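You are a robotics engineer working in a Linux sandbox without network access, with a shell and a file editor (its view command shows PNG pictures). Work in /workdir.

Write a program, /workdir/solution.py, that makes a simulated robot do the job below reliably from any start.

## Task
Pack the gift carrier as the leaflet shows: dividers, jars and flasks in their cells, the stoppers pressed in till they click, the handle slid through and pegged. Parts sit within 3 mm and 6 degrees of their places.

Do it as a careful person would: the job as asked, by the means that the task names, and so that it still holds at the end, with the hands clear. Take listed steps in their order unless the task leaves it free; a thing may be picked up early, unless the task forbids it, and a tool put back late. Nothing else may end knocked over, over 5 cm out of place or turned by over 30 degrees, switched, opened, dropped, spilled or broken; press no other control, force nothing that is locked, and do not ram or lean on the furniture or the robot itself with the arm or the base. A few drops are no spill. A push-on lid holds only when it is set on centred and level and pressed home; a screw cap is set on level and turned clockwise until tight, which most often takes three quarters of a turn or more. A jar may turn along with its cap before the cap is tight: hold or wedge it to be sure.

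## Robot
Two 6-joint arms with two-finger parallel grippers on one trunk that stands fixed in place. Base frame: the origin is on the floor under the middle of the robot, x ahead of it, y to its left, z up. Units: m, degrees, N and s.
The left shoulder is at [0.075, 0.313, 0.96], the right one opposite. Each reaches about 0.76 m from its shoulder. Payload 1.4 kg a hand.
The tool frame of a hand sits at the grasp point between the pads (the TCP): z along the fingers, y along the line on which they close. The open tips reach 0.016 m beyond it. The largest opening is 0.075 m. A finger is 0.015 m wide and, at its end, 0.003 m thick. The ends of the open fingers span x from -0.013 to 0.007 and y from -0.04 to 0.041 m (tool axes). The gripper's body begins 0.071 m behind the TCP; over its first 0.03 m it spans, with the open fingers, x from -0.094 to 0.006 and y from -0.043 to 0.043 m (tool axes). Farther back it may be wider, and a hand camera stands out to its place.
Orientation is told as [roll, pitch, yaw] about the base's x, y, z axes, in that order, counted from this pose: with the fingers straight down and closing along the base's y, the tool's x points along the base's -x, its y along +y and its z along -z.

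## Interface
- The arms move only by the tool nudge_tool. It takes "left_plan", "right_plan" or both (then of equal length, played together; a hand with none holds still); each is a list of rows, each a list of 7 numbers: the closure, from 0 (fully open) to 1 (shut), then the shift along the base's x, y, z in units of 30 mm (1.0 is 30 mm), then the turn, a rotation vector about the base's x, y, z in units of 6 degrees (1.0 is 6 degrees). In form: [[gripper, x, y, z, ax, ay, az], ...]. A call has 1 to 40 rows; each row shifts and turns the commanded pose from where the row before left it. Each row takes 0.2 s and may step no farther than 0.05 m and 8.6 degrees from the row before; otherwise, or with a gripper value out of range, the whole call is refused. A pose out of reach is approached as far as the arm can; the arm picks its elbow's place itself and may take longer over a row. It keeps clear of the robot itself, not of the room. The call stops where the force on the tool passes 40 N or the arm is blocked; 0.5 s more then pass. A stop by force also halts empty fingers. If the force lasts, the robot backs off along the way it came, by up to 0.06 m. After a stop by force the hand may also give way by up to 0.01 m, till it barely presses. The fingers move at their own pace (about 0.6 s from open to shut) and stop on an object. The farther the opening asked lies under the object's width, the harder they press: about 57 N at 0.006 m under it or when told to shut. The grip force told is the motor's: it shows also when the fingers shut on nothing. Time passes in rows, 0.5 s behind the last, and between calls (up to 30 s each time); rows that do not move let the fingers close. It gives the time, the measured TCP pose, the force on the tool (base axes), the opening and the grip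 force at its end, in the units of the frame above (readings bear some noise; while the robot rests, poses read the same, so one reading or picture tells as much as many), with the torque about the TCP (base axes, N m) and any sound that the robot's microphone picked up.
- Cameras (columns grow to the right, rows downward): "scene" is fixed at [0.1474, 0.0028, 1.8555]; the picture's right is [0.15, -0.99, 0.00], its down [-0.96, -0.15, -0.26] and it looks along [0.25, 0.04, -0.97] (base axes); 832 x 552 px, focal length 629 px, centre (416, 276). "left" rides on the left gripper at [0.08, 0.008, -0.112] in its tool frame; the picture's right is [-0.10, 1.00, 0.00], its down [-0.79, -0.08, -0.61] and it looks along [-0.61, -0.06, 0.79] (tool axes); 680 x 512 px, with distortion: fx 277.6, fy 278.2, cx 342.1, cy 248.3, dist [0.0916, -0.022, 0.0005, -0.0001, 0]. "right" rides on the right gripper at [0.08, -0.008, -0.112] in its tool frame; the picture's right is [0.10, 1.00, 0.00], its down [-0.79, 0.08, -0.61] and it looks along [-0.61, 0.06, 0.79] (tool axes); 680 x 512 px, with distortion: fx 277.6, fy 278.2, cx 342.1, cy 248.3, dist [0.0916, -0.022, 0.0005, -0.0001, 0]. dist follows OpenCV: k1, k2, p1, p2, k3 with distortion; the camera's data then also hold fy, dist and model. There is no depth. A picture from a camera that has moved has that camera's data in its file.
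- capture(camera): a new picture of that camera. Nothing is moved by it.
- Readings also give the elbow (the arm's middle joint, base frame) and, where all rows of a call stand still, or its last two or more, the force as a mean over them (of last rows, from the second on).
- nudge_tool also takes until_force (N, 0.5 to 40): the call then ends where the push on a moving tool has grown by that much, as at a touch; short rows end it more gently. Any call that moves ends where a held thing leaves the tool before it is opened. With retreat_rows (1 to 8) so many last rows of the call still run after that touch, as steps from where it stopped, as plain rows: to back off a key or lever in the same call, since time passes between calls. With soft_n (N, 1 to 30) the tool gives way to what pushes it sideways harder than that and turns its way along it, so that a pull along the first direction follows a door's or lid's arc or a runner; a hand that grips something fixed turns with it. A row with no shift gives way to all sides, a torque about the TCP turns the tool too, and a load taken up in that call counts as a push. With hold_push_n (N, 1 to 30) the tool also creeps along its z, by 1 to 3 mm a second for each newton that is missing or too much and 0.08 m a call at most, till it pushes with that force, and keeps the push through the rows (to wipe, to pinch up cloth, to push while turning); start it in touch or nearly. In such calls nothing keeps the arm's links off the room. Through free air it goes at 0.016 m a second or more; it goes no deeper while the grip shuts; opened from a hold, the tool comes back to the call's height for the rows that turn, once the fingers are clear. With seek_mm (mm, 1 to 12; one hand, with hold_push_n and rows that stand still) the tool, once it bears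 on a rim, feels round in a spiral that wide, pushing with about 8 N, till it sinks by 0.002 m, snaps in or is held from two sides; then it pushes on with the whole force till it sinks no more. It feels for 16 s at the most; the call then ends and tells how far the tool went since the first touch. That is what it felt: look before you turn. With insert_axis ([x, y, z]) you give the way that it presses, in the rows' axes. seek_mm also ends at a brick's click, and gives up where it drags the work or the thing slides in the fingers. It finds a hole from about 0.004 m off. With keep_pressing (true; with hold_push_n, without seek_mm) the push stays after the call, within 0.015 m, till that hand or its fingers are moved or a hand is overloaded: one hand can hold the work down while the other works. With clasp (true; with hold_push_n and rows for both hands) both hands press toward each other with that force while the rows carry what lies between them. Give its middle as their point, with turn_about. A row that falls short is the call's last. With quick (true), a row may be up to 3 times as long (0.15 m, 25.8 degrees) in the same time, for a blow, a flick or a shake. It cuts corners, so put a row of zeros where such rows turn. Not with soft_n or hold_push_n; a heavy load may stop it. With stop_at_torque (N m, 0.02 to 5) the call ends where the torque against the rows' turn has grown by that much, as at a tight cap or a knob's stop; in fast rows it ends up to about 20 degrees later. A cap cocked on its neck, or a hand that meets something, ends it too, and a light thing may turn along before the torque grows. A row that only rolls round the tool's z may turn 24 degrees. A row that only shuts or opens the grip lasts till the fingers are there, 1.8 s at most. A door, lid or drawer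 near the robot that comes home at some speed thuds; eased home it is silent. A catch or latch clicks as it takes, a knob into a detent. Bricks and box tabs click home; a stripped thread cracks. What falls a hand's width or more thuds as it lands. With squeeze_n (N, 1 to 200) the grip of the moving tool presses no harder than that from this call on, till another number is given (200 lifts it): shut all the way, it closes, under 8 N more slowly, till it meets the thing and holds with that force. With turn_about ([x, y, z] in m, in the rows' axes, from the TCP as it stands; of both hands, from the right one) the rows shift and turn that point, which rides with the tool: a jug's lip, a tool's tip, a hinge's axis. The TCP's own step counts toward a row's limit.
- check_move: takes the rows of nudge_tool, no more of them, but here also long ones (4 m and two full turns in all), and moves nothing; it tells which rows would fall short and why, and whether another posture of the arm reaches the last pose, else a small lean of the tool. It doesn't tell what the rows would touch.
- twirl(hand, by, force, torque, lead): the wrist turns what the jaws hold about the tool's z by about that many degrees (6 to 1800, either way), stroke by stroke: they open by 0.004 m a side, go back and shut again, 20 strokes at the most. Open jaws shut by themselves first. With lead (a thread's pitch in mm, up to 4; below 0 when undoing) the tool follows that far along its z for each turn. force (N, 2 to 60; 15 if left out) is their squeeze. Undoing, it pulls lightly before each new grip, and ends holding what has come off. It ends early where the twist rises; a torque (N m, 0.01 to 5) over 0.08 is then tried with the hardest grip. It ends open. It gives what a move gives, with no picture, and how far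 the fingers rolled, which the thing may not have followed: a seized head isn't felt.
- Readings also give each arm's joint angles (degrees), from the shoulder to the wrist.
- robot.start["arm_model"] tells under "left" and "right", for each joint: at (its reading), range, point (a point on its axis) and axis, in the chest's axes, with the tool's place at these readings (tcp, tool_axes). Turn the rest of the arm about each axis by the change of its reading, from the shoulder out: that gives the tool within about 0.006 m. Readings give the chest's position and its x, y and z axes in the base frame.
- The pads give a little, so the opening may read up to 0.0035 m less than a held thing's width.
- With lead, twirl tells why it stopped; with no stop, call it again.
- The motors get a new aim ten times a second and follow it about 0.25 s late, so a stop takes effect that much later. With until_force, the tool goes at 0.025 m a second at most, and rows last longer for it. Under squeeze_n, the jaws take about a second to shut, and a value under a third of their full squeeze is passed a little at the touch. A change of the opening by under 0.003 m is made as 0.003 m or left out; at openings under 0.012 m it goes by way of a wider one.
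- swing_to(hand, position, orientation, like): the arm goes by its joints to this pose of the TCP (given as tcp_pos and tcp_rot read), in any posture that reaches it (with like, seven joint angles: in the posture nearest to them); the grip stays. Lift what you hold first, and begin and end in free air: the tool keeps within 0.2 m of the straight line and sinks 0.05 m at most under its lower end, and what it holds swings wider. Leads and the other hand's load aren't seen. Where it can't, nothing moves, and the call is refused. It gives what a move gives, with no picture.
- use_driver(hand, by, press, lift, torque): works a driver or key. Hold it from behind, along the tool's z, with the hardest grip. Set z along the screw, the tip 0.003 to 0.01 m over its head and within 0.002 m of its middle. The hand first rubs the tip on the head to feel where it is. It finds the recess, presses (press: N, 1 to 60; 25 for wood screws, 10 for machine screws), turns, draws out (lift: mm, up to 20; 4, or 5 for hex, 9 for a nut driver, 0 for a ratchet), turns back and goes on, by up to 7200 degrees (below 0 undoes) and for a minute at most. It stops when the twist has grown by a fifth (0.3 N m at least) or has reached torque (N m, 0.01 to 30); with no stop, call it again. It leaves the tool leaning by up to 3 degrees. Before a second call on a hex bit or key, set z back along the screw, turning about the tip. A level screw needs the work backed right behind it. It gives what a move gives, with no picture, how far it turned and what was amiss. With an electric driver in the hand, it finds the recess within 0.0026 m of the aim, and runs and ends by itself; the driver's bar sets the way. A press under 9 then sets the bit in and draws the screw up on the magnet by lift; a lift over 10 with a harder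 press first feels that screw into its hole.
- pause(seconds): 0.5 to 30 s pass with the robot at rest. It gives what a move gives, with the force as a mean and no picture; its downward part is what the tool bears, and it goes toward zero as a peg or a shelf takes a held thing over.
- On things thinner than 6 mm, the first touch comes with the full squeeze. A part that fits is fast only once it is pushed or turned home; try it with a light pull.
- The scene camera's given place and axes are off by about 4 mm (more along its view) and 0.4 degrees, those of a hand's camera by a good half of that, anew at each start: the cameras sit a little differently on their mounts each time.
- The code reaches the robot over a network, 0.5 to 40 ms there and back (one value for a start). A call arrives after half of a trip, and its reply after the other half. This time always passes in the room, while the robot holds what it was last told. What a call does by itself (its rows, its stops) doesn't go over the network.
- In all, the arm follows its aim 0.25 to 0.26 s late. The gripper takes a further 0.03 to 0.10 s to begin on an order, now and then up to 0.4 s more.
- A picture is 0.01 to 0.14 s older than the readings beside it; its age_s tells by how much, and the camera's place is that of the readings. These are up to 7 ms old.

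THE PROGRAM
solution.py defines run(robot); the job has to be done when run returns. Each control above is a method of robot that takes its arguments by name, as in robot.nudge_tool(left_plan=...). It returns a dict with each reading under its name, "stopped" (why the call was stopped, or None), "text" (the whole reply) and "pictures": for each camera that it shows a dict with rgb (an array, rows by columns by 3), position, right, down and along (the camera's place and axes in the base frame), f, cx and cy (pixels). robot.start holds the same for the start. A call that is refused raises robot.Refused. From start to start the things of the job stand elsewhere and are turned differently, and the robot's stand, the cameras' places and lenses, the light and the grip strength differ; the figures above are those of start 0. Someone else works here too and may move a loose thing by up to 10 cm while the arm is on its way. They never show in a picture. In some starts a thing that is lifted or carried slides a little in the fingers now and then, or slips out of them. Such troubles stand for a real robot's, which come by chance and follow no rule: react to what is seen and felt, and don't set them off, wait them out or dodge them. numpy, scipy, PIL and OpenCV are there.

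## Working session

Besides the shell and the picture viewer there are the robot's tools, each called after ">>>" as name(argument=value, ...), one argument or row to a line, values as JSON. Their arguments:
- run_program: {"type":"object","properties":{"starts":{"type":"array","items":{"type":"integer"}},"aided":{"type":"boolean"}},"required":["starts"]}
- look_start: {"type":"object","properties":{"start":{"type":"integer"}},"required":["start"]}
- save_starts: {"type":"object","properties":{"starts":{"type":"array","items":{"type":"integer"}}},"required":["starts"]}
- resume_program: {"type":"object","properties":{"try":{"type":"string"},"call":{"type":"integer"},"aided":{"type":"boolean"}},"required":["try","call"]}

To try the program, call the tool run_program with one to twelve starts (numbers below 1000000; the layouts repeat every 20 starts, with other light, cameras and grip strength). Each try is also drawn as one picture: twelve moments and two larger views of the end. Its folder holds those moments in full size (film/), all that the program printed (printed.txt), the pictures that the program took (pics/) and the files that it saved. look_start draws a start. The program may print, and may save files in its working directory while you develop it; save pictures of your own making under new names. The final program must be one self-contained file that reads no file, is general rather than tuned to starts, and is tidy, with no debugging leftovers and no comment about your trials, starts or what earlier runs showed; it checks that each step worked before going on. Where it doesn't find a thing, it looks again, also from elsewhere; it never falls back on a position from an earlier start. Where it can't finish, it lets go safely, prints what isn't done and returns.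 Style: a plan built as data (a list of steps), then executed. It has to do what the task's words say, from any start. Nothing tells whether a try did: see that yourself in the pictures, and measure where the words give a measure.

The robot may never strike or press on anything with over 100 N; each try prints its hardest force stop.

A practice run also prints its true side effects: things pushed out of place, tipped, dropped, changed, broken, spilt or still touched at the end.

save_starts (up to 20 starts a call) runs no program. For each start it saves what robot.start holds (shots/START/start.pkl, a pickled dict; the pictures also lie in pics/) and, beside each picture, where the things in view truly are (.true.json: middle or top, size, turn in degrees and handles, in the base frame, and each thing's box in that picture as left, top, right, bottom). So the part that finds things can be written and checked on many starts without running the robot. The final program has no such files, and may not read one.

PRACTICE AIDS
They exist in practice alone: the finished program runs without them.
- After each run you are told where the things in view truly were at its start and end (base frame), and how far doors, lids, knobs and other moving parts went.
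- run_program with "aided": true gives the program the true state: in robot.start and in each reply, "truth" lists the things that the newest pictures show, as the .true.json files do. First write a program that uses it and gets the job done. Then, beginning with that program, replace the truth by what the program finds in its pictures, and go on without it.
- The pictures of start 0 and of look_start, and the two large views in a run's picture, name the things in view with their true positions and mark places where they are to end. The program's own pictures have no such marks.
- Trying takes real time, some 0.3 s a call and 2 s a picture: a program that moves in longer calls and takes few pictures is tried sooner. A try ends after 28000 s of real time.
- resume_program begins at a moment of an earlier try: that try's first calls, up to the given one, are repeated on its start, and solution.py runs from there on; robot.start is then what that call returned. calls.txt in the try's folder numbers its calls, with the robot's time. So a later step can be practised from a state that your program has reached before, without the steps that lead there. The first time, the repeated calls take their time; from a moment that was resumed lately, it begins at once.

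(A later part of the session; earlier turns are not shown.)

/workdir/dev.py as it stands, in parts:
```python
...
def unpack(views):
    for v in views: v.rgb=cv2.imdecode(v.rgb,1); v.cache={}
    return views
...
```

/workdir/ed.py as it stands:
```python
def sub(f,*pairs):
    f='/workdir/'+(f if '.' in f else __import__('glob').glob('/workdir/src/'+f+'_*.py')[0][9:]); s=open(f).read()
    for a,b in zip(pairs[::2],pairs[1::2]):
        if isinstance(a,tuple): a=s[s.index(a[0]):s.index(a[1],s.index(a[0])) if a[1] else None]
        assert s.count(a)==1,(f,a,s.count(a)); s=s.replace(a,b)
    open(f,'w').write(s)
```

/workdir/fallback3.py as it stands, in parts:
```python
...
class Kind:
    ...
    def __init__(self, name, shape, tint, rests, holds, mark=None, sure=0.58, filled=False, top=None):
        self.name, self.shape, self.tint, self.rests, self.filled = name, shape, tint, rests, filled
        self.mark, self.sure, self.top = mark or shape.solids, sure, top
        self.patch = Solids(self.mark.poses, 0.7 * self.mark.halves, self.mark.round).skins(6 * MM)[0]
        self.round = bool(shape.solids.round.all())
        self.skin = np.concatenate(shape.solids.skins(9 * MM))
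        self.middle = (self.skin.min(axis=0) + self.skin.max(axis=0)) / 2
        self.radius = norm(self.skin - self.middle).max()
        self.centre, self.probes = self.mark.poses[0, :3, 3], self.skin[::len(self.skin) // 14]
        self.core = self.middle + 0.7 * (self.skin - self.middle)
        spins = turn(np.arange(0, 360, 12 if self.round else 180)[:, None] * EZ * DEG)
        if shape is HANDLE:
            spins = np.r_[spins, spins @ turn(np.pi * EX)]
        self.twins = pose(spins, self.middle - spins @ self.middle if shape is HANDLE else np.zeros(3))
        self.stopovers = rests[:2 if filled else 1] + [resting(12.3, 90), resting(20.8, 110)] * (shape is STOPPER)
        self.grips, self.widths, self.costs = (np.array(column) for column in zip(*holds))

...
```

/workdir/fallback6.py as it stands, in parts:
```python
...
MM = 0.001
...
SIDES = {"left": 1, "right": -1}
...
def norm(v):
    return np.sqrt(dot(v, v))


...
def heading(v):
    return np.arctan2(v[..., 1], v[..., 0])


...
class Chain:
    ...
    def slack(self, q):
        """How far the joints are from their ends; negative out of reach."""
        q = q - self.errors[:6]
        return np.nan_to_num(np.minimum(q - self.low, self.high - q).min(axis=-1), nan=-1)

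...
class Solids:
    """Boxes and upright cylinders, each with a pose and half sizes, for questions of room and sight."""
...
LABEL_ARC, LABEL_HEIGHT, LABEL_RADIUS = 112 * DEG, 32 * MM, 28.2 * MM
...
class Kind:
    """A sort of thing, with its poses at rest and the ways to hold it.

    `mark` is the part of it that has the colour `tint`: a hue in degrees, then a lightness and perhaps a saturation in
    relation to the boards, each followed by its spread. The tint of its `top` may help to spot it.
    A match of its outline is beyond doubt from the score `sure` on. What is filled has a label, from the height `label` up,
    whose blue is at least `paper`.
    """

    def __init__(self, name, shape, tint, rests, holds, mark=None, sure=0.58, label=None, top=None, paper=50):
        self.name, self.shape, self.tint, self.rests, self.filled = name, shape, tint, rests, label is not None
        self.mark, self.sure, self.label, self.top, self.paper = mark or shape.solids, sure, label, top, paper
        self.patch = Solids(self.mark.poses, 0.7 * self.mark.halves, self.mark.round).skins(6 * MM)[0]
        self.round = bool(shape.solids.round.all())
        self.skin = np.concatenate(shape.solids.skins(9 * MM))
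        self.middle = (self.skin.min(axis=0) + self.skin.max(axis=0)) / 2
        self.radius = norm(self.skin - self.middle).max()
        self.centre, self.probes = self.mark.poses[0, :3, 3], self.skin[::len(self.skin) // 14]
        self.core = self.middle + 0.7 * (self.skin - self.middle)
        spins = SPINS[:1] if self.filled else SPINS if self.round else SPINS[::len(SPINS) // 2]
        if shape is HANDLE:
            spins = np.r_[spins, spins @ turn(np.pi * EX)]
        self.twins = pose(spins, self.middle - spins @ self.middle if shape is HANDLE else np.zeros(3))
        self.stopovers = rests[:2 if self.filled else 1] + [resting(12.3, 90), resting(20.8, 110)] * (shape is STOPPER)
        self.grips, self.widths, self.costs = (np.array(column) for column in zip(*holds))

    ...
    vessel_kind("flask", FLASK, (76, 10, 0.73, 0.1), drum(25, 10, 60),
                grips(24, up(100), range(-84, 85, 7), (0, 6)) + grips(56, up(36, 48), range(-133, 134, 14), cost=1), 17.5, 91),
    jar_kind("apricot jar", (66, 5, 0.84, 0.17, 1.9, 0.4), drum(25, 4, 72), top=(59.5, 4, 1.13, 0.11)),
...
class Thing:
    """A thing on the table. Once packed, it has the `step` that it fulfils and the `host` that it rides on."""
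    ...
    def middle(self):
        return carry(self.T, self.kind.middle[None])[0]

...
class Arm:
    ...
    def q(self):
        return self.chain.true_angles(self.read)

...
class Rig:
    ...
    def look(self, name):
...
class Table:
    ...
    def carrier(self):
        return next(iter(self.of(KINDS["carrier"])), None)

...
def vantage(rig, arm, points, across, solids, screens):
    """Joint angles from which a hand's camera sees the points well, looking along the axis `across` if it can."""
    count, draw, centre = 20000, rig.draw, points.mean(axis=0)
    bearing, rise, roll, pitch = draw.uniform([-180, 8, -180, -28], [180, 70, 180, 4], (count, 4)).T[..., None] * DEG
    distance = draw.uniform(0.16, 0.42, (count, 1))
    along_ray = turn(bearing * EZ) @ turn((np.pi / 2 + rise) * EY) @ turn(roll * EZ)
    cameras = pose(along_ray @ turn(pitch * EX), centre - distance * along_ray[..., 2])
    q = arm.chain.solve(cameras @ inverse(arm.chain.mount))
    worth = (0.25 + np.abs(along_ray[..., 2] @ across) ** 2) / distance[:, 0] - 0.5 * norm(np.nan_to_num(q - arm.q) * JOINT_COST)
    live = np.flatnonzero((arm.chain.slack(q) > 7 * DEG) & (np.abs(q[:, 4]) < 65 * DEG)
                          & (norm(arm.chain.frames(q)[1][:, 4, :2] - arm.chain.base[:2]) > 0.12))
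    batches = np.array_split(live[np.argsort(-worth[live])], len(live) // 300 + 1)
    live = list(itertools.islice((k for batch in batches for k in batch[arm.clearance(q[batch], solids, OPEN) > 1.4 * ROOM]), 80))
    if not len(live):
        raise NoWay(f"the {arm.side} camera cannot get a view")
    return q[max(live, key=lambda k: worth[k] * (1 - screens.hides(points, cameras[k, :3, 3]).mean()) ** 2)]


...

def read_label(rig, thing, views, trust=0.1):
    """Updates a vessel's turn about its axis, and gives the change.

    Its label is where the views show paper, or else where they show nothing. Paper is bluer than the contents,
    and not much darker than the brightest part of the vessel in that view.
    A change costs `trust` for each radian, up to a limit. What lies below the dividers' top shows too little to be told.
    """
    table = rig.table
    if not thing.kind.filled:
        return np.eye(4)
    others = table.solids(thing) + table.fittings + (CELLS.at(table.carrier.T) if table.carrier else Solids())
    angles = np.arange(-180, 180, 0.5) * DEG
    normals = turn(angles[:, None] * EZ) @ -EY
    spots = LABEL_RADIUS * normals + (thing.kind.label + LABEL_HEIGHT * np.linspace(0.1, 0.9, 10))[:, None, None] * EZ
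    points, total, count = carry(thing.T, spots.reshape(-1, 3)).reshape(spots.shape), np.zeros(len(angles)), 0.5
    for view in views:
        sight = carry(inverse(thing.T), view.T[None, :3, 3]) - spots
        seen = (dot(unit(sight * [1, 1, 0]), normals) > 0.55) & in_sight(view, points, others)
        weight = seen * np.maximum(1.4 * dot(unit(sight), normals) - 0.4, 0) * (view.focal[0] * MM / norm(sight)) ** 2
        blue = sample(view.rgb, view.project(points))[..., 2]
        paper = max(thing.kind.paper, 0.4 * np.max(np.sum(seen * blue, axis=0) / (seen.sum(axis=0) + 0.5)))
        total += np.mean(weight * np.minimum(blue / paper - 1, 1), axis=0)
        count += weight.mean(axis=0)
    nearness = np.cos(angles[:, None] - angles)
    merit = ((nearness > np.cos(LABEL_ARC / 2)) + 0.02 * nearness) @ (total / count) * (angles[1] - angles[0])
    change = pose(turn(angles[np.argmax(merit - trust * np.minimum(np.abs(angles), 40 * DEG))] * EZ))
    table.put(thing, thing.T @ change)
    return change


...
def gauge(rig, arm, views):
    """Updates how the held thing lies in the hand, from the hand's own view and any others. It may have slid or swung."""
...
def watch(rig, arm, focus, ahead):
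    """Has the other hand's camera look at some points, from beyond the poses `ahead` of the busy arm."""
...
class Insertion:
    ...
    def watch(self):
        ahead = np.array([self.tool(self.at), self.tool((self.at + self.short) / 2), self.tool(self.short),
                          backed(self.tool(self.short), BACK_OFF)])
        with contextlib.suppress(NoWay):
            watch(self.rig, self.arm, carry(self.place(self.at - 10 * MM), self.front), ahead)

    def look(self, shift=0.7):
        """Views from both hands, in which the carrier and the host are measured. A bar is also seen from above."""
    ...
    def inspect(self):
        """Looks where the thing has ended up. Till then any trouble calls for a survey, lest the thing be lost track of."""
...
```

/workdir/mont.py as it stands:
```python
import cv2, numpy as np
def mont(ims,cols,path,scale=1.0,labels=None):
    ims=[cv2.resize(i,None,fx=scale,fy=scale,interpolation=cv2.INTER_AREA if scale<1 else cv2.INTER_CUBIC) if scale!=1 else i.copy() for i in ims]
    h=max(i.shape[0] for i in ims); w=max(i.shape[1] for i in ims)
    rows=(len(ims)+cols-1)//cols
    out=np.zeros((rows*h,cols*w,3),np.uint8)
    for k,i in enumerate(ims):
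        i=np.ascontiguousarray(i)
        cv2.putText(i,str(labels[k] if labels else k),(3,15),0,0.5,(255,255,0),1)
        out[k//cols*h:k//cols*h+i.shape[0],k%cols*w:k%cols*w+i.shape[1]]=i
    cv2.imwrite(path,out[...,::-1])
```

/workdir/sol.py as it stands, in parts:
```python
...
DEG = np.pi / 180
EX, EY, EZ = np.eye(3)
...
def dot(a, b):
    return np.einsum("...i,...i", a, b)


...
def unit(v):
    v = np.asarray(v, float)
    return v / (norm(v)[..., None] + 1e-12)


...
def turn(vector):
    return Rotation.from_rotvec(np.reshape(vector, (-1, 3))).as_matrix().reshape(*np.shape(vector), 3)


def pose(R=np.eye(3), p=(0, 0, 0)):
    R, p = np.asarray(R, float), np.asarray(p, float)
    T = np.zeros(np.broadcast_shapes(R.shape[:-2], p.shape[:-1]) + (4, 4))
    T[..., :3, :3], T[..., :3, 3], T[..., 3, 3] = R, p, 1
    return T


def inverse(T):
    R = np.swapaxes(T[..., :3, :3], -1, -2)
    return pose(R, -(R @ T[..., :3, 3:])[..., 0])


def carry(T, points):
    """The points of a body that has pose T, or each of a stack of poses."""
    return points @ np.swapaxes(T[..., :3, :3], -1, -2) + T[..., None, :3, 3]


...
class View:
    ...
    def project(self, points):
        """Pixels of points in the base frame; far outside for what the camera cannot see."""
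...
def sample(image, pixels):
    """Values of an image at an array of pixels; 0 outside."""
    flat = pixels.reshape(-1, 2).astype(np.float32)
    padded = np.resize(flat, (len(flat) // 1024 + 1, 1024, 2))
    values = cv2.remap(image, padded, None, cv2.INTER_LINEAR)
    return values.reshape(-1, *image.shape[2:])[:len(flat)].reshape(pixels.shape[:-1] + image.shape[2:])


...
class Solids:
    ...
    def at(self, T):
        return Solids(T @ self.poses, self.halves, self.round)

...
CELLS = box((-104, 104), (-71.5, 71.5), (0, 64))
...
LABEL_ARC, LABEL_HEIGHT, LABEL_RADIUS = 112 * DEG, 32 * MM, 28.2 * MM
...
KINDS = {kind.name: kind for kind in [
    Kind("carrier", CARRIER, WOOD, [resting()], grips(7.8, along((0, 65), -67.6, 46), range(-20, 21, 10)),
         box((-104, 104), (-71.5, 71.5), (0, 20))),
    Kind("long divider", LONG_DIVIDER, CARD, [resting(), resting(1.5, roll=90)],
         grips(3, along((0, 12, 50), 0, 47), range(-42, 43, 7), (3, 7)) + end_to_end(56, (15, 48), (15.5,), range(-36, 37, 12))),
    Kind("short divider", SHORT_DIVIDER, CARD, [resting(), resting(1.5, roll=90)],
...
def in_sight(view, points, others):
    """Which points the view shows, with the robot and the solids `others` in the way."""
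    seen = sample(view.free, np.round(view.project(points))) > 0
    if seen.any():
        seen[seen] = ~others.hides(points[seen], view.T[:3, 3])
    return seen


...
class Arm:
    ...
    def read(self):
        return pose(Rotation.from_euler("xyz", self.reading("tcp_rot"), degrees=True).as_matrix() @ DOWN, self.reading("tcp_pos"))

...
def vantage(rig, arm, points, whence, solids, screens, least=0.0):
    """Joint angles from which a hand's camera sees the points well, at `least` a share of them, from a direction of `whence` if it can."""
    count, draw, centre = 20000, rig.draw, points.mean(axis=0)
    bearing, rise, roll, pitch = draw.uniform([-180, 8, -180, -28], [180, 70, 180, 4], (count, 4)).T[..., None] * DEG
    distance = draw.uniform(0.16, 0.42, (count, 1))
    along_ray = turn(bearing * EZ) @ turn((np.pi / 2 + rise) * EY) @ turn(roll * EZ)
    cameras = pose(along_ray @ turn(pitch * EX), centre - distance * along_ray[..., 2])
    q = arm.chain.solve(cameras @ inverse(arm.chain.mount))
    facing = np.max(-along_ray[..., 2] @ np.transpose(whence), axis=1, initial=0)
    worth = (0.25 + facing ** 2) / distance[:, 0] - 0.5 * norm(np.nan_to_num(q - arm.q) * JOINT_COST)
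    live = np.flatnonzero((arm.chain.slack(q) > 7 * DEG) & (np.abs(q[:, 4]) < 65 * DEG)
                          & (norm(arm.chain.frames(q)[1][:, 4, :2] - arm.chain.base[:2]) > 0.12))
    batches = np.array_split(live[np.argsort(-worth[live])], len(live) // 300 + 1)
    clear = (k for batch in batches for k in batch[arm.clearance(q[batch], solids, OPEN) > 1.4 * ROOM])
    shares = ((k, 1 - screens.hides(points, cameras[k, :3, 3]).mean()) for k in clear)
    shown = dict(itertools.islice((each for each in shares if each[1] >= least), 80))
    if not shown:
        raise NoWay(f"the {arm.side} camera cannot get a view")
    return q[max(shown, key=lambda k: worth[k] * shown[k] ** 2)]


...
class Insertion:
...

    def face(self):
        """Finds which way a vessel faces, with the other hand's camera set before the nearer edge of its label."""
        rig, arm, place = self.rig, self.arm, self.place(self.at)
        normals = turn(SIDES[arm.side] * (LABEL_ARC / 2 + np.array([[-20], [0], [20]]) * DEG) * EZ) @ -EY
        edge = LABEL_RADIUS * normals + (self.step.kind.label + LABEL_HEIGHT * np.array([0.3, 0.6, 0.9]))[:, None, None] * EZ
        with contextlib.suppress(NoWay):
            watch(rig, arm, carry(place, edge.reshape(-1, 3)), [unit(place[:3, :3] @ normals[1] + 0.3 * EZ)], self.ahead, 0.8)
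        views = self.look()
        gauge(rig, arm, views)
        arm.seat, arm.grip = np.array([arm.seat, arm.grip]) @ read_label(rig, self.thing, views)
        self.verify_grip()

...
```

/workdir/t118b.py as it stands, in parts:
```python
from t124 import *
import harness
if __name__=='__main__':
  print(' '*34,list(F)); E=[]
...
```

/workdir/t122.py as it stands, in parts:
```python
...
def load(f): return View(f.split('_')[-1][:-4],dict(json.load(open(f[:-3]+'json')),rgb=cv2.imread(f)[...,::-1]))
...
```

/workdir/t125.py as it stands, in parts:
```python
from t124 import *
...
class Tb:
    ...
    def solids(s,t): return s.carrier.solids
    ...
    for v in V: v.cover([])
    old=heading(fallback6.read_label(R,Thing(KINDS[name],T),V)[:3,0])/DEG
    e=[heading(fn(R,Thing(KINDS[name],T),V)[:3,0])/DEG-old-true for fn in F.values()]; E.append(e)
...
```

View /workdir/v/x.jpg

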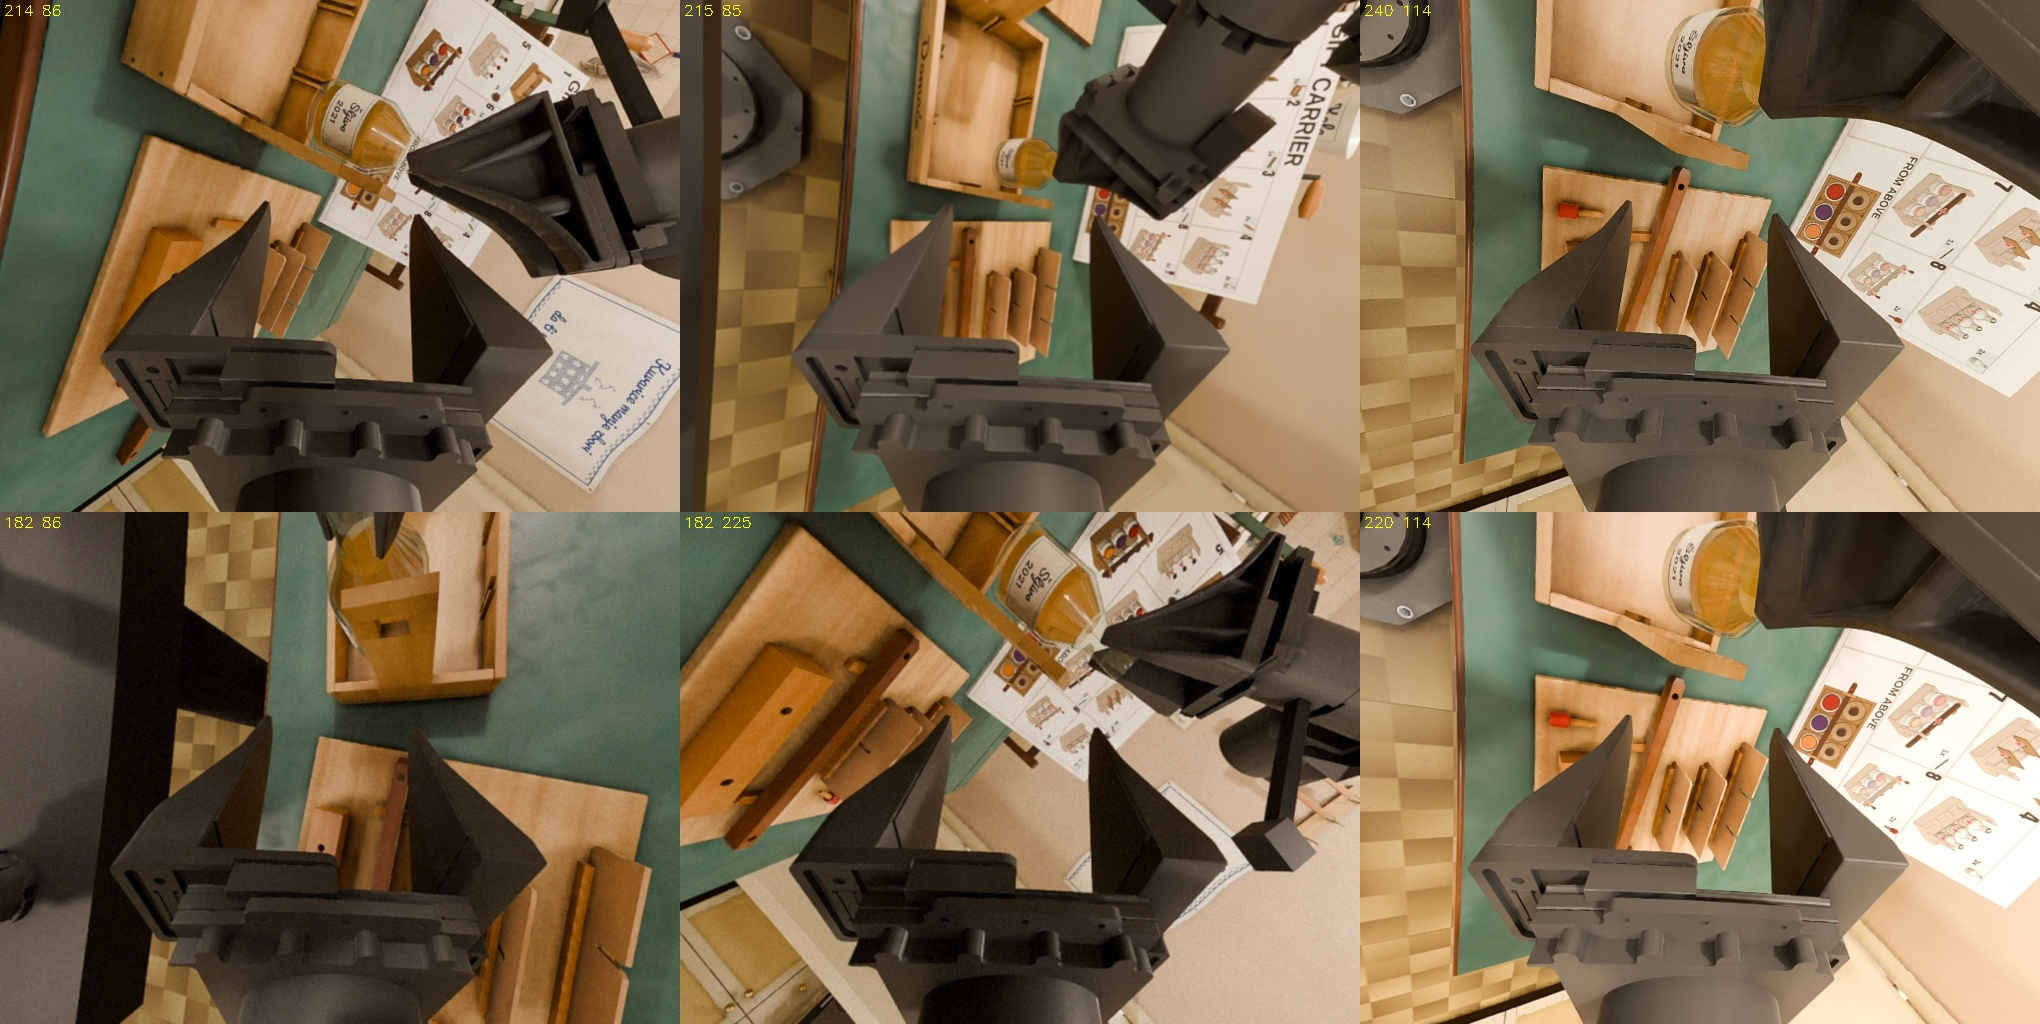

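```bash
cd /workdir && ls runs/067_start214/*.jpg runs/067_start182/*.jpg; grep -n "fit" runs/067_start214/dev.txt | tail -5; grep -n "fit" runs/067_start182/dev.txt | tail -5; sed -n '/def look/,/def tour/p' src/i_rig.py; grep -n "def in_sight" -A10 src/*.py; sed -n 33,46p harness.py
```

```text
runs/067_start182/ov_3.jpg
runs/067_start182/ov_3_109.jpg
runs/067_start182/ov_3_68.jpg
runs/067_start214/ov_3.jpg
14:  68    fit carrier ls 0.63 n633 d -6.5 2.9 -0.0 -0.0 0.0 -1.3 
18:  72    fit flask ll 0.48 n359 d 0.5 0.1 -0.3 0.2 -0.2 0.0 err 0.6 0.4 -0.0 tilt 0/0
21:  86    fit carrier lr 0.63 n481 d -1.8 0.7 0.1 0.0 0.0 0.6 
22:  86    fit flask lr 0.57 n306 d 0.1 1.4 0.3 0.2 0.2 -0.0 err 0.8 0.5 -0.1 tilt 2/2
41:    if sys._getframe(1).f_code.co_name=='face': pickle.dump((thing.kind.name,T0,rig.table.solids(thing)+rig.table.fittings,rig.table.screens(thing),rig.table.carrier.T,pack(views),[v.free for v in views],d,yaw_miss(rig,thing)),open('face%d.pkl'%S['r'].n,'wb'))
69: 206    fit carrier ls 0.45 n741 d 0.6 -1.0 0.1 -0.0 0.0 0.3 
73: 210    fit flask ll 0.47 n149 d -0.5 1.1 -0.3 -0.7 0.6 0.0 err 0.2 2.9 0.7 tilt 2/0
76: 225    fit carrier lr 0.69 n530 d -1.0 1.8 0.1 -0.0 0.0 0.1 
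77: 225    fit flask lr 0.64 n197 d -0.3 -0.1 -3.5 -0.6 0.2 -0.0 err -0.8 -0.6 -0.4 tilt 1/1
96:    if sys._getframe(1).f_code.co_name=='face': pickle.dump((thing.kind.name,T0,rig.table.solids(thing)+rig.table.fittings,rig.table.screens(thing),rig.table.carrier.T,pack(views),[v.free for v in views],d,yaw_miss(rig,thing)),open('face%d.pkl'%S['r'].n,'wb'))
    def look(self, name):
        view = View(name, self.robot.capture(camera=name)["pictures"][name],
                    {side: (arm.read, arm.opening) for side, arm in self.arms.items()})
        if name in self.arms:
            arm = self.arms[name]
            read = view.T @ inverse(arm.chain.given_mount)
            arm.offsets.append(step_to(read, arm.read))
            view.hands[name] = stepped(read, np.median(arm.offsets, axis=0)), arm.opening
            view.T = arm.chain.camera(view.hands[name][0])
        elif self.overhead is not None:
            view.T = self.overhead
        self.mask(view)
        return view

    def mask(self, view):
        pieces = []
        for side, arm in self.arms.items():
            read, opening = view.hands[side]
            if side == view.name:
                pieces += arm.pieces(view.T @ inverse(arm.chain.mount), opening)[:-6]
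            else:
                pieces += arm.pieces(arm.chain.place(arm.chain.true_angles(read)), opening)
        view.cover(pieces)

    def tour(self):
src/f_fit.py:10:def in_sight(view, points, others):
src/f_fit.py-11-    """Which points the view shows, with the robot and the solids `others` in the way."""
src/f_fit.py-12-    seen = sample(view.free, np.round(view.project(points))) > 0
src/f_fit.py-13-    if seen.any():
src/f_fit.py-14-        seen[seen] = ~others.hides(points[seen], view.T[:3, 3])
src/f_fit.py-15-    return seen
src/f_fit.py-16-
src/f_fit.py-17-
src/f_fit.py-18-def edge_peaks(view, pixels, normals, reach):
src/f_fit.py-19-    """The five strongest edges across each outline point: their offsets in pixels and strengths from 0 to 1."""
src/f_fit.py-20-    offsets = np.arange(-reach - 1.5, reach + 1.6, 0.5)
def hook():
    bf=sol.best_fit
    def best_fit(rig,thing,views,*a):
        T0=thing.T
        try: m=bf(rig,thing,views,*a); bad=None
        except Lost as e: m=Match(T0); bad=e
        c=thing.kind.middle[None]; d=np.r_[(carry(m.T,c)-carry(T0,c))[0],step_to(T0,m.T)[3:]]*U
        say('   fit',thing.kind.name,''.join(v.name[0] for v in views),'%.2f n%d'%(m.score,m.count),'d',f1(d),true_miss(rig,thing,m.T))
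        if (thing.kind.shape is not CARRIER or bad or len(views)==1) and len(views)<4:
            for v in views:
                try: S['ims'].append(overlay(v,[(thing.shape,m.T)],others=rig.table.screens(thing),pad=25,box_=260)); S['lab'].append('%d %s %.2f'%(S['r'].n,v.name[0],m.score))
                except Exception: pass
        if bad: raise bad
        return m
```

>>> resume_program(
  try="067_start214",
  call=68,
  aided=true,
)

```text
start 214: the program ran to its end; ended at 619 s after 371 calls; force stops 0; side effects: none; picture: runs/068_start214/film.png
truly, at the start (base frame, m): gift carrier middle [0.523, -0.01, 0.846], turned -90.0 degrees; long card divider middle [0.599, -0.288, 0.798], turned -91.0 degrees; carrier handle middle [0.458, -0.407, 0.783], turned -98.0 degrees; small ajvar jar middle [0.472, 0.183, 0.818], turned -91.0 degrees; brandy flask middle [0.564, 0.38, 0.827], turned -175.0 degrees; small plum butter jar middle [0.472, 0.388, 0.818], turned -113.0 degrees; brandy flask middle [0.554, 0.282, 0.827], turned -61.0 degrees; small apricot jar middle [0.475, 0.271, 0.818], turned -91.0 degrees; brandy flask middle [0.572, 0.181, 0.827], turned -91.0 degrees; short card divider middle [0.549, -0.287, 0.798], turned -91.0 degrees; handle peg middle [0.414, -0.265, 0.777], turned -179.0 degrees; short card divider middle [0.501, -0.285, 0.798], turned -91.0 degrees; handle peg middle [0.41, -0.391, 0.777], turned -127.0 degrees; flask stopper middle [0.376, 0.395, 0.784], turned -81.0 degrees; flask stopper middle [0.366, 0.313, 0.784], turned -67.0 degrees; flask stopper middle [0.363, 0.169, 0.784], turned 48.0 degrees
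truly, at the end (base frame, m): gift carrier middle [0.41, -0.003, 0.846], turned -92.0 degrees; long card divider middle [0.599, -0.288, 0.798], turned -91.0 degrees; carrier handle middle [0.458, -0.407, 0.783], turned -98.0 degrees; brandy flask middle [0.442, -0.005, 0.823], turned -92.0 degrees; small plum butter jar middle [0.379, -0.002, 0.814], turned -92.0 degrees; brandy flask middle [0.441, -0.068, 0.823], turned -86.0 degrees; small apricot jar middle [0.375, -0.067, 0.814], turned -92.0 degrees; brandy flask middle [0.446, 0.062, 0.823], turned -92.0 degrees; short card divider middle [0.549, -0.287, 0.798], turned -91.0 degrees; handle peg middle [0.414, -0.265, 0.777], turned -179.0 degrees; short card divider middle [0.501, -0.285, 0.798], turned -91.0 degrees; handle peg middle [0.41, -0.391, 0.777], turned -127.0 degrees; flask stopper middle [0.376, 0.395, 0.784], turned -81.0 degrees; flask stopper middle [0.366, 0.313, 0.784], turned -67.0 degrees; divider board middle [0.489, -0.285, 0.778], turned -91.0 degrees; preserves board middle [0.49, 0.271, 0.771], turned -91.0 degrees
4@158 refit mine -1.4 2.0 0.0 | true -2.4 3.4 -0.0 tilt 0 yaw 0 mine 1
4@198 refit mine -1.9 -0.1 -0.0 | true -1.2 -0.5 -0.0 tilt 0 yaw 0 mine 0
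4@226 refit mine 1.2 -1.7 -0.2 | true 0.8 -1.4 -0.0 tilt 0 yaw 0 mine -0
undone [0, 1, 2, 6, 7, 8, 12, 13, 14] calls 439 real 387
```

```bash
cd /workdir; grep label runs/068_start214/dev.txt | cut -c1-90; cat > t126.py <<'EOF'
from dev import *
import sys,harness
def faces(pat):
    for f in sorted(glob.glob(pat)):
        name,T0,others,screens,C,V,free,d,ym=pickle.load(open(f,'rb')); unpack(V)
        for v,fr in zip(V,free): v.free=fr
        yield f.split('/')[1][-3:]+' '+f.split('face')[-1][:-4],KINDS[name],T0,others,screens,C,V,d-float(ym.split()[1]),float(ym.split()[1])
if __name__=='__main__':
  ims=[]
  for tag,kind,T0,others,screens,C,V,true,err in faces(sys.argv[1]):
    if abs(err)<float(sys.argv[2]): continue
    T=T0@pose(turn(EZ*true*DEG)); row=[]
    for v in V:
        angles=np.arange(-130,130,1/3)*DEG; normals=turn(angles[:,None]*EZ)@-EY
        spots=LABEL_RADIUS*normals+(kind.label+LABEL_HEIGHT*np.linspace(1.25,-.25,130))[:,None,None]*EZ
        pts=carry(T,spots.reshape(-1,3)).reshape(spots.shape); im=sample(v.rgb,v.project(pts)).copy(); sight=carry(inverse(T),v.T[None,:3,3])-spots
        f2=dot(unit(sight*[1,1,0]),normals); im[f2<0.02]=0; hid=~in_sight(v,pts,others+CELLS.at(C))&(f2>.02); hid[::2]=0; hid[:,::2]=0; im[hid]=(0,80,255)
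        for a in(-56,56): im[:12,(a+130)*3]=im[-12:,(a+130)*3]=(255,0,0)
        im[:4][f2[:4]>.55]=(0,255,0); row.append(im)
    cv2.putText(row[0],'%s %s err %.1f'%(tag,kind.name[:5],err),(2,30),0,.6,(255,255,0),1); ims.append(np.hstack(row))
  cv2.imwrite('v/x.jpg',np.vstack(ims)[...,::-1])
EOF
OMP_NUM_THREADS=1 python t126.py 'runs/068_*/face*.pkl' 0
```

```text
  86    label flask lr z 843 d -5.5 yawerr -5.7
 112    label flask lr z 766 d 0.0 yawerr -6.0
 131    label flask lr z 842 d -1.5 yawerr -0.0
 157    label flask lr z 766 d 0.0 yawerr 0.5
 197    label flask rl z 767 d -0.0 yawerr 0.2
 225    label flask rl z 766 d -0.0 yawerr -0.0
 253    label flask rl z 766 d -0.0 yawerr -0.2
 272    label flask rl z 832 d 1.0 yawerr -1.5
 302    label flask rl z 767 d 0.0 yawerr -0.2
 322    label ajvar jar lr z 846 d 1.0 yawerr 0.6
 348    label ajvar jar lr z 766 d -0.5 yawerr 0.5
 367    label plum butter jar lr z 842 d -2.0 yawerr -0.8
 393    label plum butter jar lr z 767 d 0.5 yawerr 0.5
 412    label apricot jar lr z 843 d -0.0 yawerr -0.1
 438    label apricot jar lr z 766 d -0.5 yawerr -0.6
```

View /workdir/v/x.jpg

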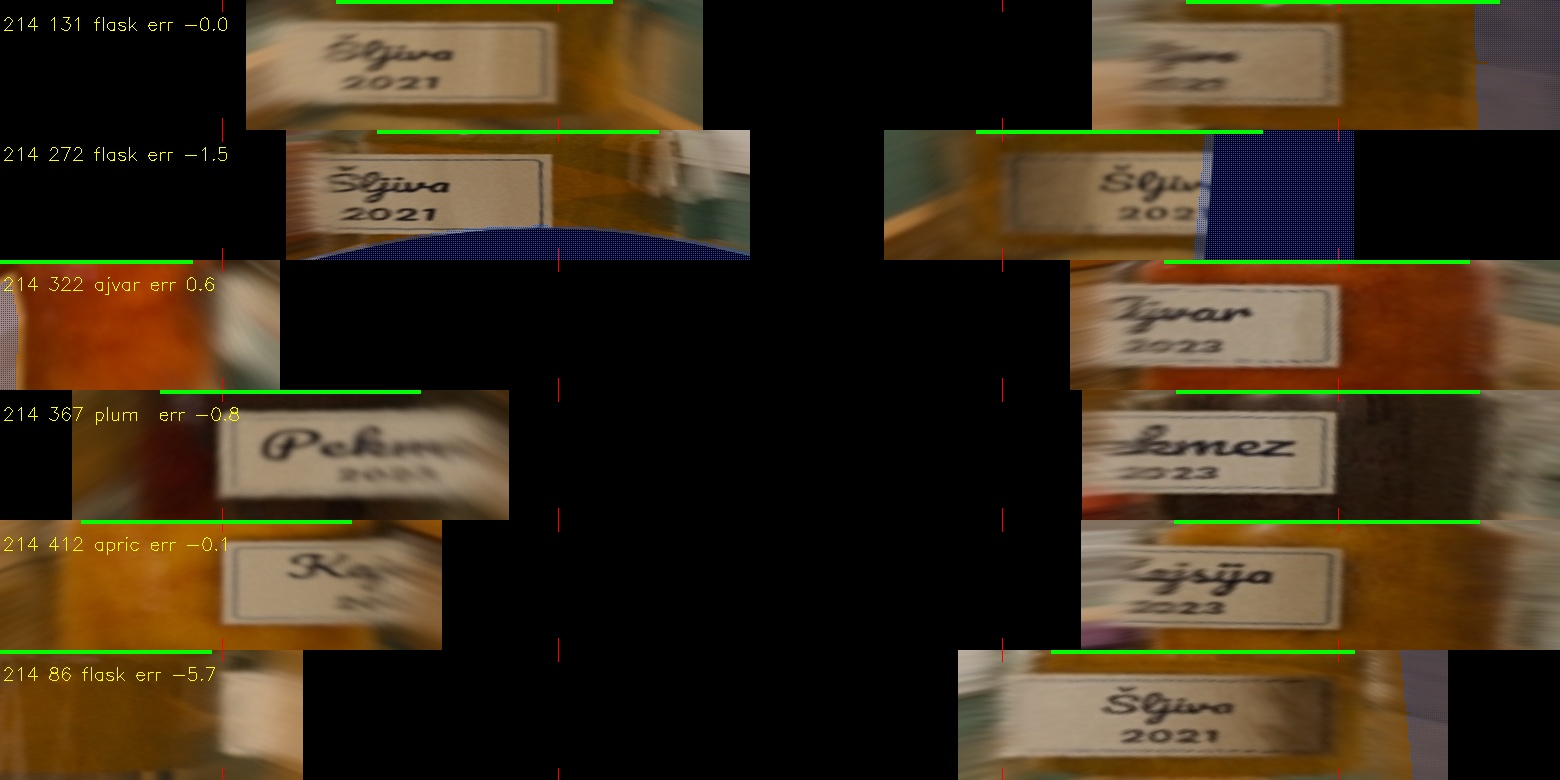

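```bash
cd /workdir && python - <<'EOF'
from ed import sub
sub('l',('''def read_label(rig''','''    change = pose(turn(angles'''),'''def read_label(rig, thing, views, trust=0.1):
    """Updates a vessel's turn about its axis, and gives the change.

    Its label is where the views show paper, or else where they show nothing. Paper is bluer than the contents,
    and not much darker than the brightest part of the vessel in that view. Ink on it marks the label's middle.
    A change costs `trust` for each radian, up to a limit. What lies below the dividers' top shows too little to be told.
    """
    table, kind = rig.table, thing.kind
    if not kind.filled:
        return np.eye(4)
    others = table.solids(thing) + table.fittings + (CELLS.at(table.carrier.T) if table.carrier else Solids())
    angles = np.arange(-180, 180, 0.5) * DEG
    normals = turn(angles[:, None] * EZ) @ -EY
    spots = LABEL_RADIUS * normals + (kind.label + LABEL_HEIGHT * np.linspace(0.1, 0.9, 16))[:, None, None] * EZ
    points, papery, inky, count = carry(thing.T, spots.reshape(-1, 3)).reshape(spots.shape), 0 * angles, 0 * angles, 0.5
    for view in views:
        sight = carry(inverse(thing.T), view.T[None, :3, 3]) - spots
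        seen = (dot(unit(sight * [1, 1, 0]), normals) > 0.55) & in_sight(view, points, others)
        weight = seen * np.maximum(1.4 * dot(unit(sight), normals) - 0.4, 0) * (view.focal[0] * MM / norm(sight)) ** 2
        blue = sample(view.rgb, view.project(points))[..., 2]
        paper = max(kind.paper, 0.4 * np.max(np.sum(seen * blue, axis=0) / (seen.sum(axis=0) + 0.5)))
        blank = cv2.morphologyEx(blue, cv2.MORPH_CLOSE, np.ones((1, 25), np.uint8)) + 1.0
        papery += np.mean(weight * np.minimum(blue / paper - 1, 1), axis=0)
        inky += np.mean(weight * (blank > paper) * (0.93 - blue / blank), axis=0)
        count += weight.mean(axis=0)
    nearness = np.cos(angles[:, None] - angles)
    merit = ((nearness > np.cos(LABEL_ARC / 2)) + 0.02 * nearness) @ (papery / count)
    merit = (merit + 8 * (nearness > np.cos(kind.writing * DEG / 2)) @ (inky / count)) * (angles[1] - angles[0])
''')
sub('e','''    whose blue is at least `paper`.
''','''    whose blue is at least `paper`. A low label can end in shadow, so its `writing`, so many degrees wide, is used too.
''','top=None, paper=50):','top=None, paper=50, writing=0):',
'self.mark, self.sure, self.label, self.top, self.paper = mark or shape.solids, sure, label, top, paper','self.mark, self.sure, self.top = mark or shape.solids, sure, top\n        self.label, self.paper, self.writing = label, paper, writing',
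'cost=1), 17.5, 91),','cost=1), 17.5, 91, writing=42),')
sub('k','''    """Joint angles from which a hand's camera sees the points well, at `least` a share of them, from a direction of `whence` if it can."""''',
'''    """Joint angles from which a hand's camera sees the points well, from one of the directions `whence` if it can.

    The share of the points that it sees, and the cosine to that direction, have to reach `least`.
    """''','''(arm.chain.slack(q) > 7 * DEG) & (np.abs(q[:, 4]) < 65 * DEG)
''','''(arm.chain.slack(q) > 7 * DEG) & (np.abs(q[:, 4]) < 65 * DEG) & (facing >= least)
''')
sub('m',('''    def face(self):''','''        views = self.look()
        gauge(rig, arm, views)'''),'''    def face(self):
        """Finds which way a vessel faces, with the other hand's camera on the nearer half of its label."""
        rig, arm, place = self.rig, self.arm, self.place(self.at)
        normals = turn(SIDES[arm.side] * np.array([[0], [36], [60]]) * DEG * EZ) @ -EY
        half = LABEL_RADIUS * normals + (self.step.kind.label + LABEL_HEIGHT * np.array([0.3, 0.6, 0.9]))[:, None, None] * EZ
        for least in (0.8, 0.55, 0):
            with contextlib.suppress(NoWay):
                watch(rig, arm, carry(place, half.reshape(-1, 3)), [unit(place[:3, :3] @ normals[1] + 0.3 * EZ)], self.ahead, least)
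                break
''')
EOF
./build.sh; cat > t124.py <<'EOF'
from dev import *
import sys,json,sol,inspect,importlib
import fallback6
src=inspect.getsource(sol.read_label); old='merit + 8 *'; assert old in src
alts={'k0':[(old,'merit + 0 *')],'k4':[(old,'merit + 4 *')],'k8':[],'k14':[(old,'merit + 14 *')],'k8 .9':[('0.93','0.9')],'k8 .95':[('0.93','0.95')],'k14 w38':[(old,'merit + 14 *'),('kind.writing *','kind.writing*38/42 *')],'k14 w46':[(old,'merit + 14 *'),('kind.writing *','kind.writing*46/42 *')]}
F={}
for k,a in alts.items():
    g=dict(vars(sol)); s=src
    for x,y in a: assert x in s; s=s.replace(x,y)
    exec(s,g); F[k]=g['read_label']
EOF
cat > t127.py <<'EOF'
from t124 import *
from t126 import faces
print(list(F)); E=[]
for tag,kind,T0,others,screens,C,V,true,err in faces(sys.argv[1]):
    tb=type('T',(),dict(fittings=Solids(),carrier=Thing(KINDS['carrier'],C),solids=lambda s,t:others,put=lambda s,t,T:None))(); R=type('R',(),dict(table=tb))
    e=[(heading(fn(R,Thing(kind,T0),V)[:3,0])/DEG-true+180)%360-180 for fn in F.values()]; E.append(e); print(tag,kind.name[:5],'true %.1f'%true,np.round(e,1))
EOF
export OMP_NUM_THREADS=1; (timeout 250 python t118b.py | grep -v plum > o1.txt; timeout 250 python t125.py | grep -v "ajvar\|plum" > o3.txt) & timeout 100 python t127.py 'runs/068_*/face*.pkl'; timeout 250 python t120b.py | grep -v "^(" ; wait; cat o1.txt o3.txt
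```

```text
['k0', 'k4', 'k8', 'k14', 'k8 .9', 'k8 .95', 'k14 w38', 'k14 w46']
214 131 flask true -1.5 [ 0.   0.   0.   0.  -0.5  0.   1.  -1.5]
214 272 flask true 2.5 [-1.5 -1.5 -1.5 -1.5 -1.5 -1.5  0.5 -1.5]
214 322 ajvar true 0.4 [0.6 0.6 0.6 0.6 0.6 0.6 0.6 0.6]
214 367 plum  true -1.2 [-0.8 -0.8 -0.8 -0.8 -0.8 -0.8 -0.8 -0.8]
214 412 apric true 0.1 [-0.1 -0.1 -0.1 -0.1 -0.1 -0.1 -0.1 -0.1]
214 86 flask true 0.2 [-4.7 -3.7 -1.2 -0.7 -3.7 -1.2 -2.2 -2.2]
2 flask [  2.   2.   2. -96.   2.   2. -84. -94.]
6 flask [-73. -75. -77. -78. -78. -76. -77. -79.]
12 flask [ 11. -18. -18. -18. -18. -18. -18. -18.]
17 flask [34. 34. 34. 34. 34. 34. 34. 34.]
ajvar jar [0.33 0.33 0.33 0.33 0.33 0.33 0.33 0.33]
plum butter jar [0.6 0.6 0.6 0.6 0.6 0.6 0.6 0.6]
flask [2.03 1.85 1.8  2.16 1.89 1.85 2.16 2.31]
apricot jar [0.53 0.53 0.53 0.53 0.53 0.53 0.53 0.53]
                                   ['k0', 'k4', 'k8', 'k14', 'k8 .9', 'k8 .95', 'k14 w38', 'k14 w46']
142  386 flask  l  z820 true   76.8   84.2   84.2   84.2   84.2   84.2   84.2   84.2   84.2
142  401 flask  ll z787 true -218.1  179.6  153.1  152.6  152.6  152.6  152.6  150.6  154.6
142  418 flask  l  z782 true  111.1 -111.1 -111.1 -111.1 -111.1 -111.1 -111.1 -111.1 -111.1
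142  428 flask  ll z761 true  119.8 -119.8 -119.8 -119.8 -119.8 -119.8 -119.8 -119.8 -119.8
142  446 flask  lr z842 true -209.0    1.5    1.5    1.5    1.5    1.5    1.5    1.5    1.5
142  452 flask  l  z793 true -131.9  131.9  131.9  131.9  131.9  131.9  131.9  131.9  131.9
142  462 flask  ll z760 true  -77.7   77.7   77.7   77.7   77.7   77.7   77.7   77.7   77.7
142  480 flask  lr z843 true  -50.2    2.7    1.7    1.7    1.7    1.7    1.7    1.7    1.7
142  517 flask  ll z760 true   -3.5    3.5    3.5    3.5    3.5    3.5    3.5    3.5    3.5
142  535 flask  lr z838 true    5.4    0.6    0.6    0.6    0.6   -0.4    0.6    1.1   -0.4
152  270 flask  lr z846 true   23.5   -1.0   -1.0   -1.0   -1.0   -1.0   -1.0   -2.0   -0.5
152  917 flask  lr z846 true  -59.5   -1.5   -1.5   -1.5   -1.5   -1.5   -1.5   -1.5   -1.0
177  247 flask  lr z844 true  -63.6   -0.9   -0.9   -0.9   -0.9   -0.9   -0.9   -0.9   -0.4
177  385 flask  ll z761 true  -29.8   38.3   38.3   38.3   38.3   38.3   38.3   38.3   38.3
177  403 flask  lr z842 true  -37.2   -0.8   -0.8   -0.8   -0.8   -0.8   -0.8   -0.8   -0.8
177  916 flask  lr z847 true  -18.8    0.3    0.3    0.3   -0.2   -0.2    0.3    0.3   -0.7
182  211 flask  lr z841 true   -3.8   -4.7   -2.2   -1.7   -1.7   -2.2   -1.7   -0.7   -3.2
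182  226 flask  lr z848 true    7.1   -7.1   -7.1   -7.1   -7.1   -7.1   -7.1   -7.1   -7.1
182  279 flask  lr z837 true   23.2   -0.2   -0.2   -0.2    0.3    0.3   -0.2   -0.2    0.3
182  496 flask  ll z788 true -335.3  177.8  174.3  173.8  173.3  174.3  173.3  171.3  174.8
182  540 flask  lr z843 true  118.0    0.0    0.0    0.5    1.5    1.5    0.5    1.5    1.5
186  318 flask  ll z790 true   49.2   -0.2    0.3    0.3    0.8    0.8    0.3    0.3    1.3
186  344 flask  ll z760 true    0.2   -6.2   -6.2   -6.2   -6.2   -6.2   -6.2   -7.7   -4.2
186  362 flask  lr z842 true    6.2   -0.2   -0.2   -0.2   -0.2   -1.2   -0.2    0.3   -1.2
195  342 flask  ll z799 true  -55.2   -2.3   -2.3   -2.3   -2.3   -2.3   -2.3   -2.3   -2.3
197  260 flask  lr z848 true  -54.4   -0.1   -0.6   -0.6   -1.6   -0.6   -0.6   -0.6   -0.6
197  405 flask  lr z841 true    6.2   -1.2   -1.2   -0.7   -0.7   -1.2   -0.7    0.3   -1.2
[4.26 4.17 4.16 4.23 4.26 4.16 4.24 4.21]
['k0', 'k4', 'k8', 'k14', 'k8 .9', 'k8 .95', 'k14 w38', 'k14 w46']
211 218 flask final -2 old 0.0 [2.  0.5 0.5 0.5 0.5 0.5 2.  4.5]
212 235 flask final 1 old -3.5 [-1.  -4.5 -5.5 -5.5 -5.5 -5.5  0.5 -5.5]
213 289 flask final 0 old -6.5 [5.  6.5 6.5 6.5 6.  6.5 8.  4.5]
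213 331 flask final -4 old 4.0 [3.5 1.5 1.5 0.5 1.5 1.5 2.5 1.5]
217 320 flask final 1 old 0.0 [  -1.    -1.  -165.  -165.  -165.  -165.  -162.5 -155. ]
214 218 flask final 7 old -3.5 [-7.  -4.  -4.  -3.5 -4.  -3.5 -5.5 -4.5]
215 417 flask final -6 old 3.5 [ 6.  -2.5 -3.  -3.  -3.  -3.  -5.  -1.5]
219 230 flask final 0 old 0.0 [0.  0.  1.  1.  2.  0.5 2.5 3.5]
[1.4  1.3  1.48 1.43 1.46 1.46 1.66 1.5 ]
```

```bash
cd /workdir && sed -i 's/merit + 8 \* (nearness/merit + 7 * (nearness/' src/l_sight.py && ./build.sh && echo '{"troubles":3,"until":4,"skip":[0,1,2,6,7,8]}' > cfg.json && awk 'length>140' sol.py | cut -c1-160; sed -n '/def face/,/def look/p' src/m_skill.py
```

```text
    def face(self):
        """Finds which way a vessel faces, with the other hand's camera on the nearer half of its label."""
        rig, arm, place = self.rig, self.arm, self.place(self.at)
        normals = turn(SIDES[arm.side] * np.array([[0], [36], [60]]) * DEG * EZ) @ -EY
        half = LABEL_RADIUS * normals + (self.step.kind.label + LABEL_HEIGHT * np.array([0.3, 0.6, 0.9]))[:, None, None] * EZ
        for least in (0.8, 0.55, 0):
            with contextlib.suppress(NoWay):
                watch(rig, arm, carry(place, half.reshape(-1, 3)), [unit(place[:3, :3] @ normals[1] + 0.3 * EZ)], self.ahead, least)
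                break
        views = self.look()
        gauge(rig, arm, views)
        arm.seat, arm.grip = np.array([arm.seat, arm.grip]) @ read_label(rig, self.thing, views)
        self.verify_grip()

    def look(self, shift=0.7):
```

>>> resume_program(
  try="067_start214",
  call=68,
  aided=true,
)

```text
start 214: the program ran to its end; ended at 224 s after 60 calls; force stops 0; side effects: none; picture: runs/069_start214/film.png
truly, at the start (base frame, m): gift carrier middle [0.523, -0.01, 0.846], turned -90.0 degrees; long card divider middle [0.599, -0.288, 0.798], turned -91.0 degrees; carrier handle middle [0.458, -0.407, 0.783], turned -98.0 degrees; small ajvar jar middle [0.472, 0.183, 0.818], turned -91.0 degrees; brandy flask middle [0.564, 0.38, 0.827], turned -175.0 degrees; small plum butter jar middle [0.472, 0.388, 0.818], turned -113.0 degrees; brandy flask middle [0.554, 0.282, 0.827], turned -61.0 degrees; small apricot jar middle [0.475, 0.271, 0.818], turned -91.0 degrees; brandy flask middle [0.572, 0.181, 0.827], turned -91.0 degrees; short card divider middle [0.549, -0.287, 0.798], turned -91.0 degrees; handle peg middle [0.414, -0.265, 0.777], turned -179.0 degrees; short card divider middle [0.501, -0.285, 0.798], turned -91.0 degrees; handle peg middle [0.41, -0.391, 0.777], turned -127.0 degrees; flask stopper middle [0.376, 0.395, 0.784], turned -81.0 degrees; flask stopper middle [0.366, 0.313, 0.784], turned -67.0 degrees; flask stopper middle [0.363, 0.169, 0.784], turned 48.0 degrees
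truly, at the end (base frame, m): gift carrier middle [0.41, -0.003, 0.846], turned -92.0 degrees; long card divider middle [0.599, -0.288, 0.798], turned -91.0 degrees; carrier handle middle [0.458, -0.407, 0.783], turned -98.0 degrees; brandy flask middle [0.564, 0.38, 0.827], turned -175.0 degrees; small plum butter jar middle [0.472, 0.388, 0.818], turned -113.0 degrees; brandy flask middle [0.441, -0.07, 0.823], turned -88.0 degrees; small apricot jar middle [0.475, 0.271, 0.818], turned -91.0 degrees; brandy flask middle [0.572, 0.181, 0.827], turned -91.0 degrees; short card divider middle [0.549, -0.287, 0.798], turned -91.0 degrees; handle peg middle [0.414, -0.265, 0.777], turned -179.0 degrees; short card divider middle [0.501, -0.285, 0.798], turned -91.0 degrees; handle peg middle [0.41, -0.391, 0.777], turned -127.0 degrees; flask stopper middle [0.376, 0.395, 0.784], turned -81.0 degrees; flask stopper middle [0.363, 0.169, 0.784], turned 48.0 degrees; divider board middle [0.489, -0.285, 0.778], turned -91.0 degrees; gift carrier leaflet middle [0.777, 0.007, 0.893], turned -96.0 degrees

undone [0, 1, 2, 4, 5, 6, 7, 8, 9, 10, 11, 12, 13, 14] calls 128 real 59
```

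```bash
cd /workdir && grep "label\|fit fl" runs/069_start214/dev.txt | cut -c1-120; OMP_NUM_THREADS=1 timeout 100 python - <<'EOF'
import re
s=open('t124.py').read().replace('merit + 8 *','merit + 7 *'); open('t124.py','w').write(s)
EOF
OMP_NUM_THREADS=1 python t127.py 'runs/069_*/face*.pkl';  OMP_NUM_THREADS=1 python t126.py 'runs/069_*/face*.pkl' 0
```

```text
  72    fit flask ll 0.46 n361 d 0.5 -0.4 -0.1 0.1 -0.1 0.0 err 0.7 -0.1 0.2 tilt 0/0
  86    fit flask lr 0.51 n289 d 0.5 1.7 0.5 0.1 -0.1 -0.0 err -0.6 0.0 -0.6 tilt 2/2
  86    label flask lr z 842 d -3.5 yawerr -3.5
  89    fit flask lr 0.56 n305 d 0.0 -0.2 -0.0 0.4 -0.1 -0.0 err 0.2 0.3 -0.7 tilt 2/2
  96    fit flask lr 0.59 n308 d -0.2 -0.5 0.0 0.1 -0.1 0.0 err 0.2 -0.3 0.0 tilt 1/1
 110    fit flask lr 0.52 n306 d 0.6 0.5 -0.5 0.3 -0.2 0.0 err 1.2 0.8 -1.1 tilt 1/0
 117    fit flask lr 0.52 n307 d 0.1 0.2 -0.1 0.2 0.0 0.0 err 0.4 1.0 -1.7 tilt 0/0
 127    fit flask lr 0.49 n380 d 0.6 -0.9 0.0 0.1 0.8 -0.0 err -0.4 0.2 0.0 tilt 1/0
 127    label flask lr z 766 d -0.0 yawerr -4.2
['k0', 'k4', 'k8', 'k14', 'k8 .9', 'k8 .95', 'k14 w38', 'k14 w46']
214 86 flask true 0.0 [-4.5 -3.5 -3.5 -1.5 -3.5 -3.5 -3.5 -3.5]
```

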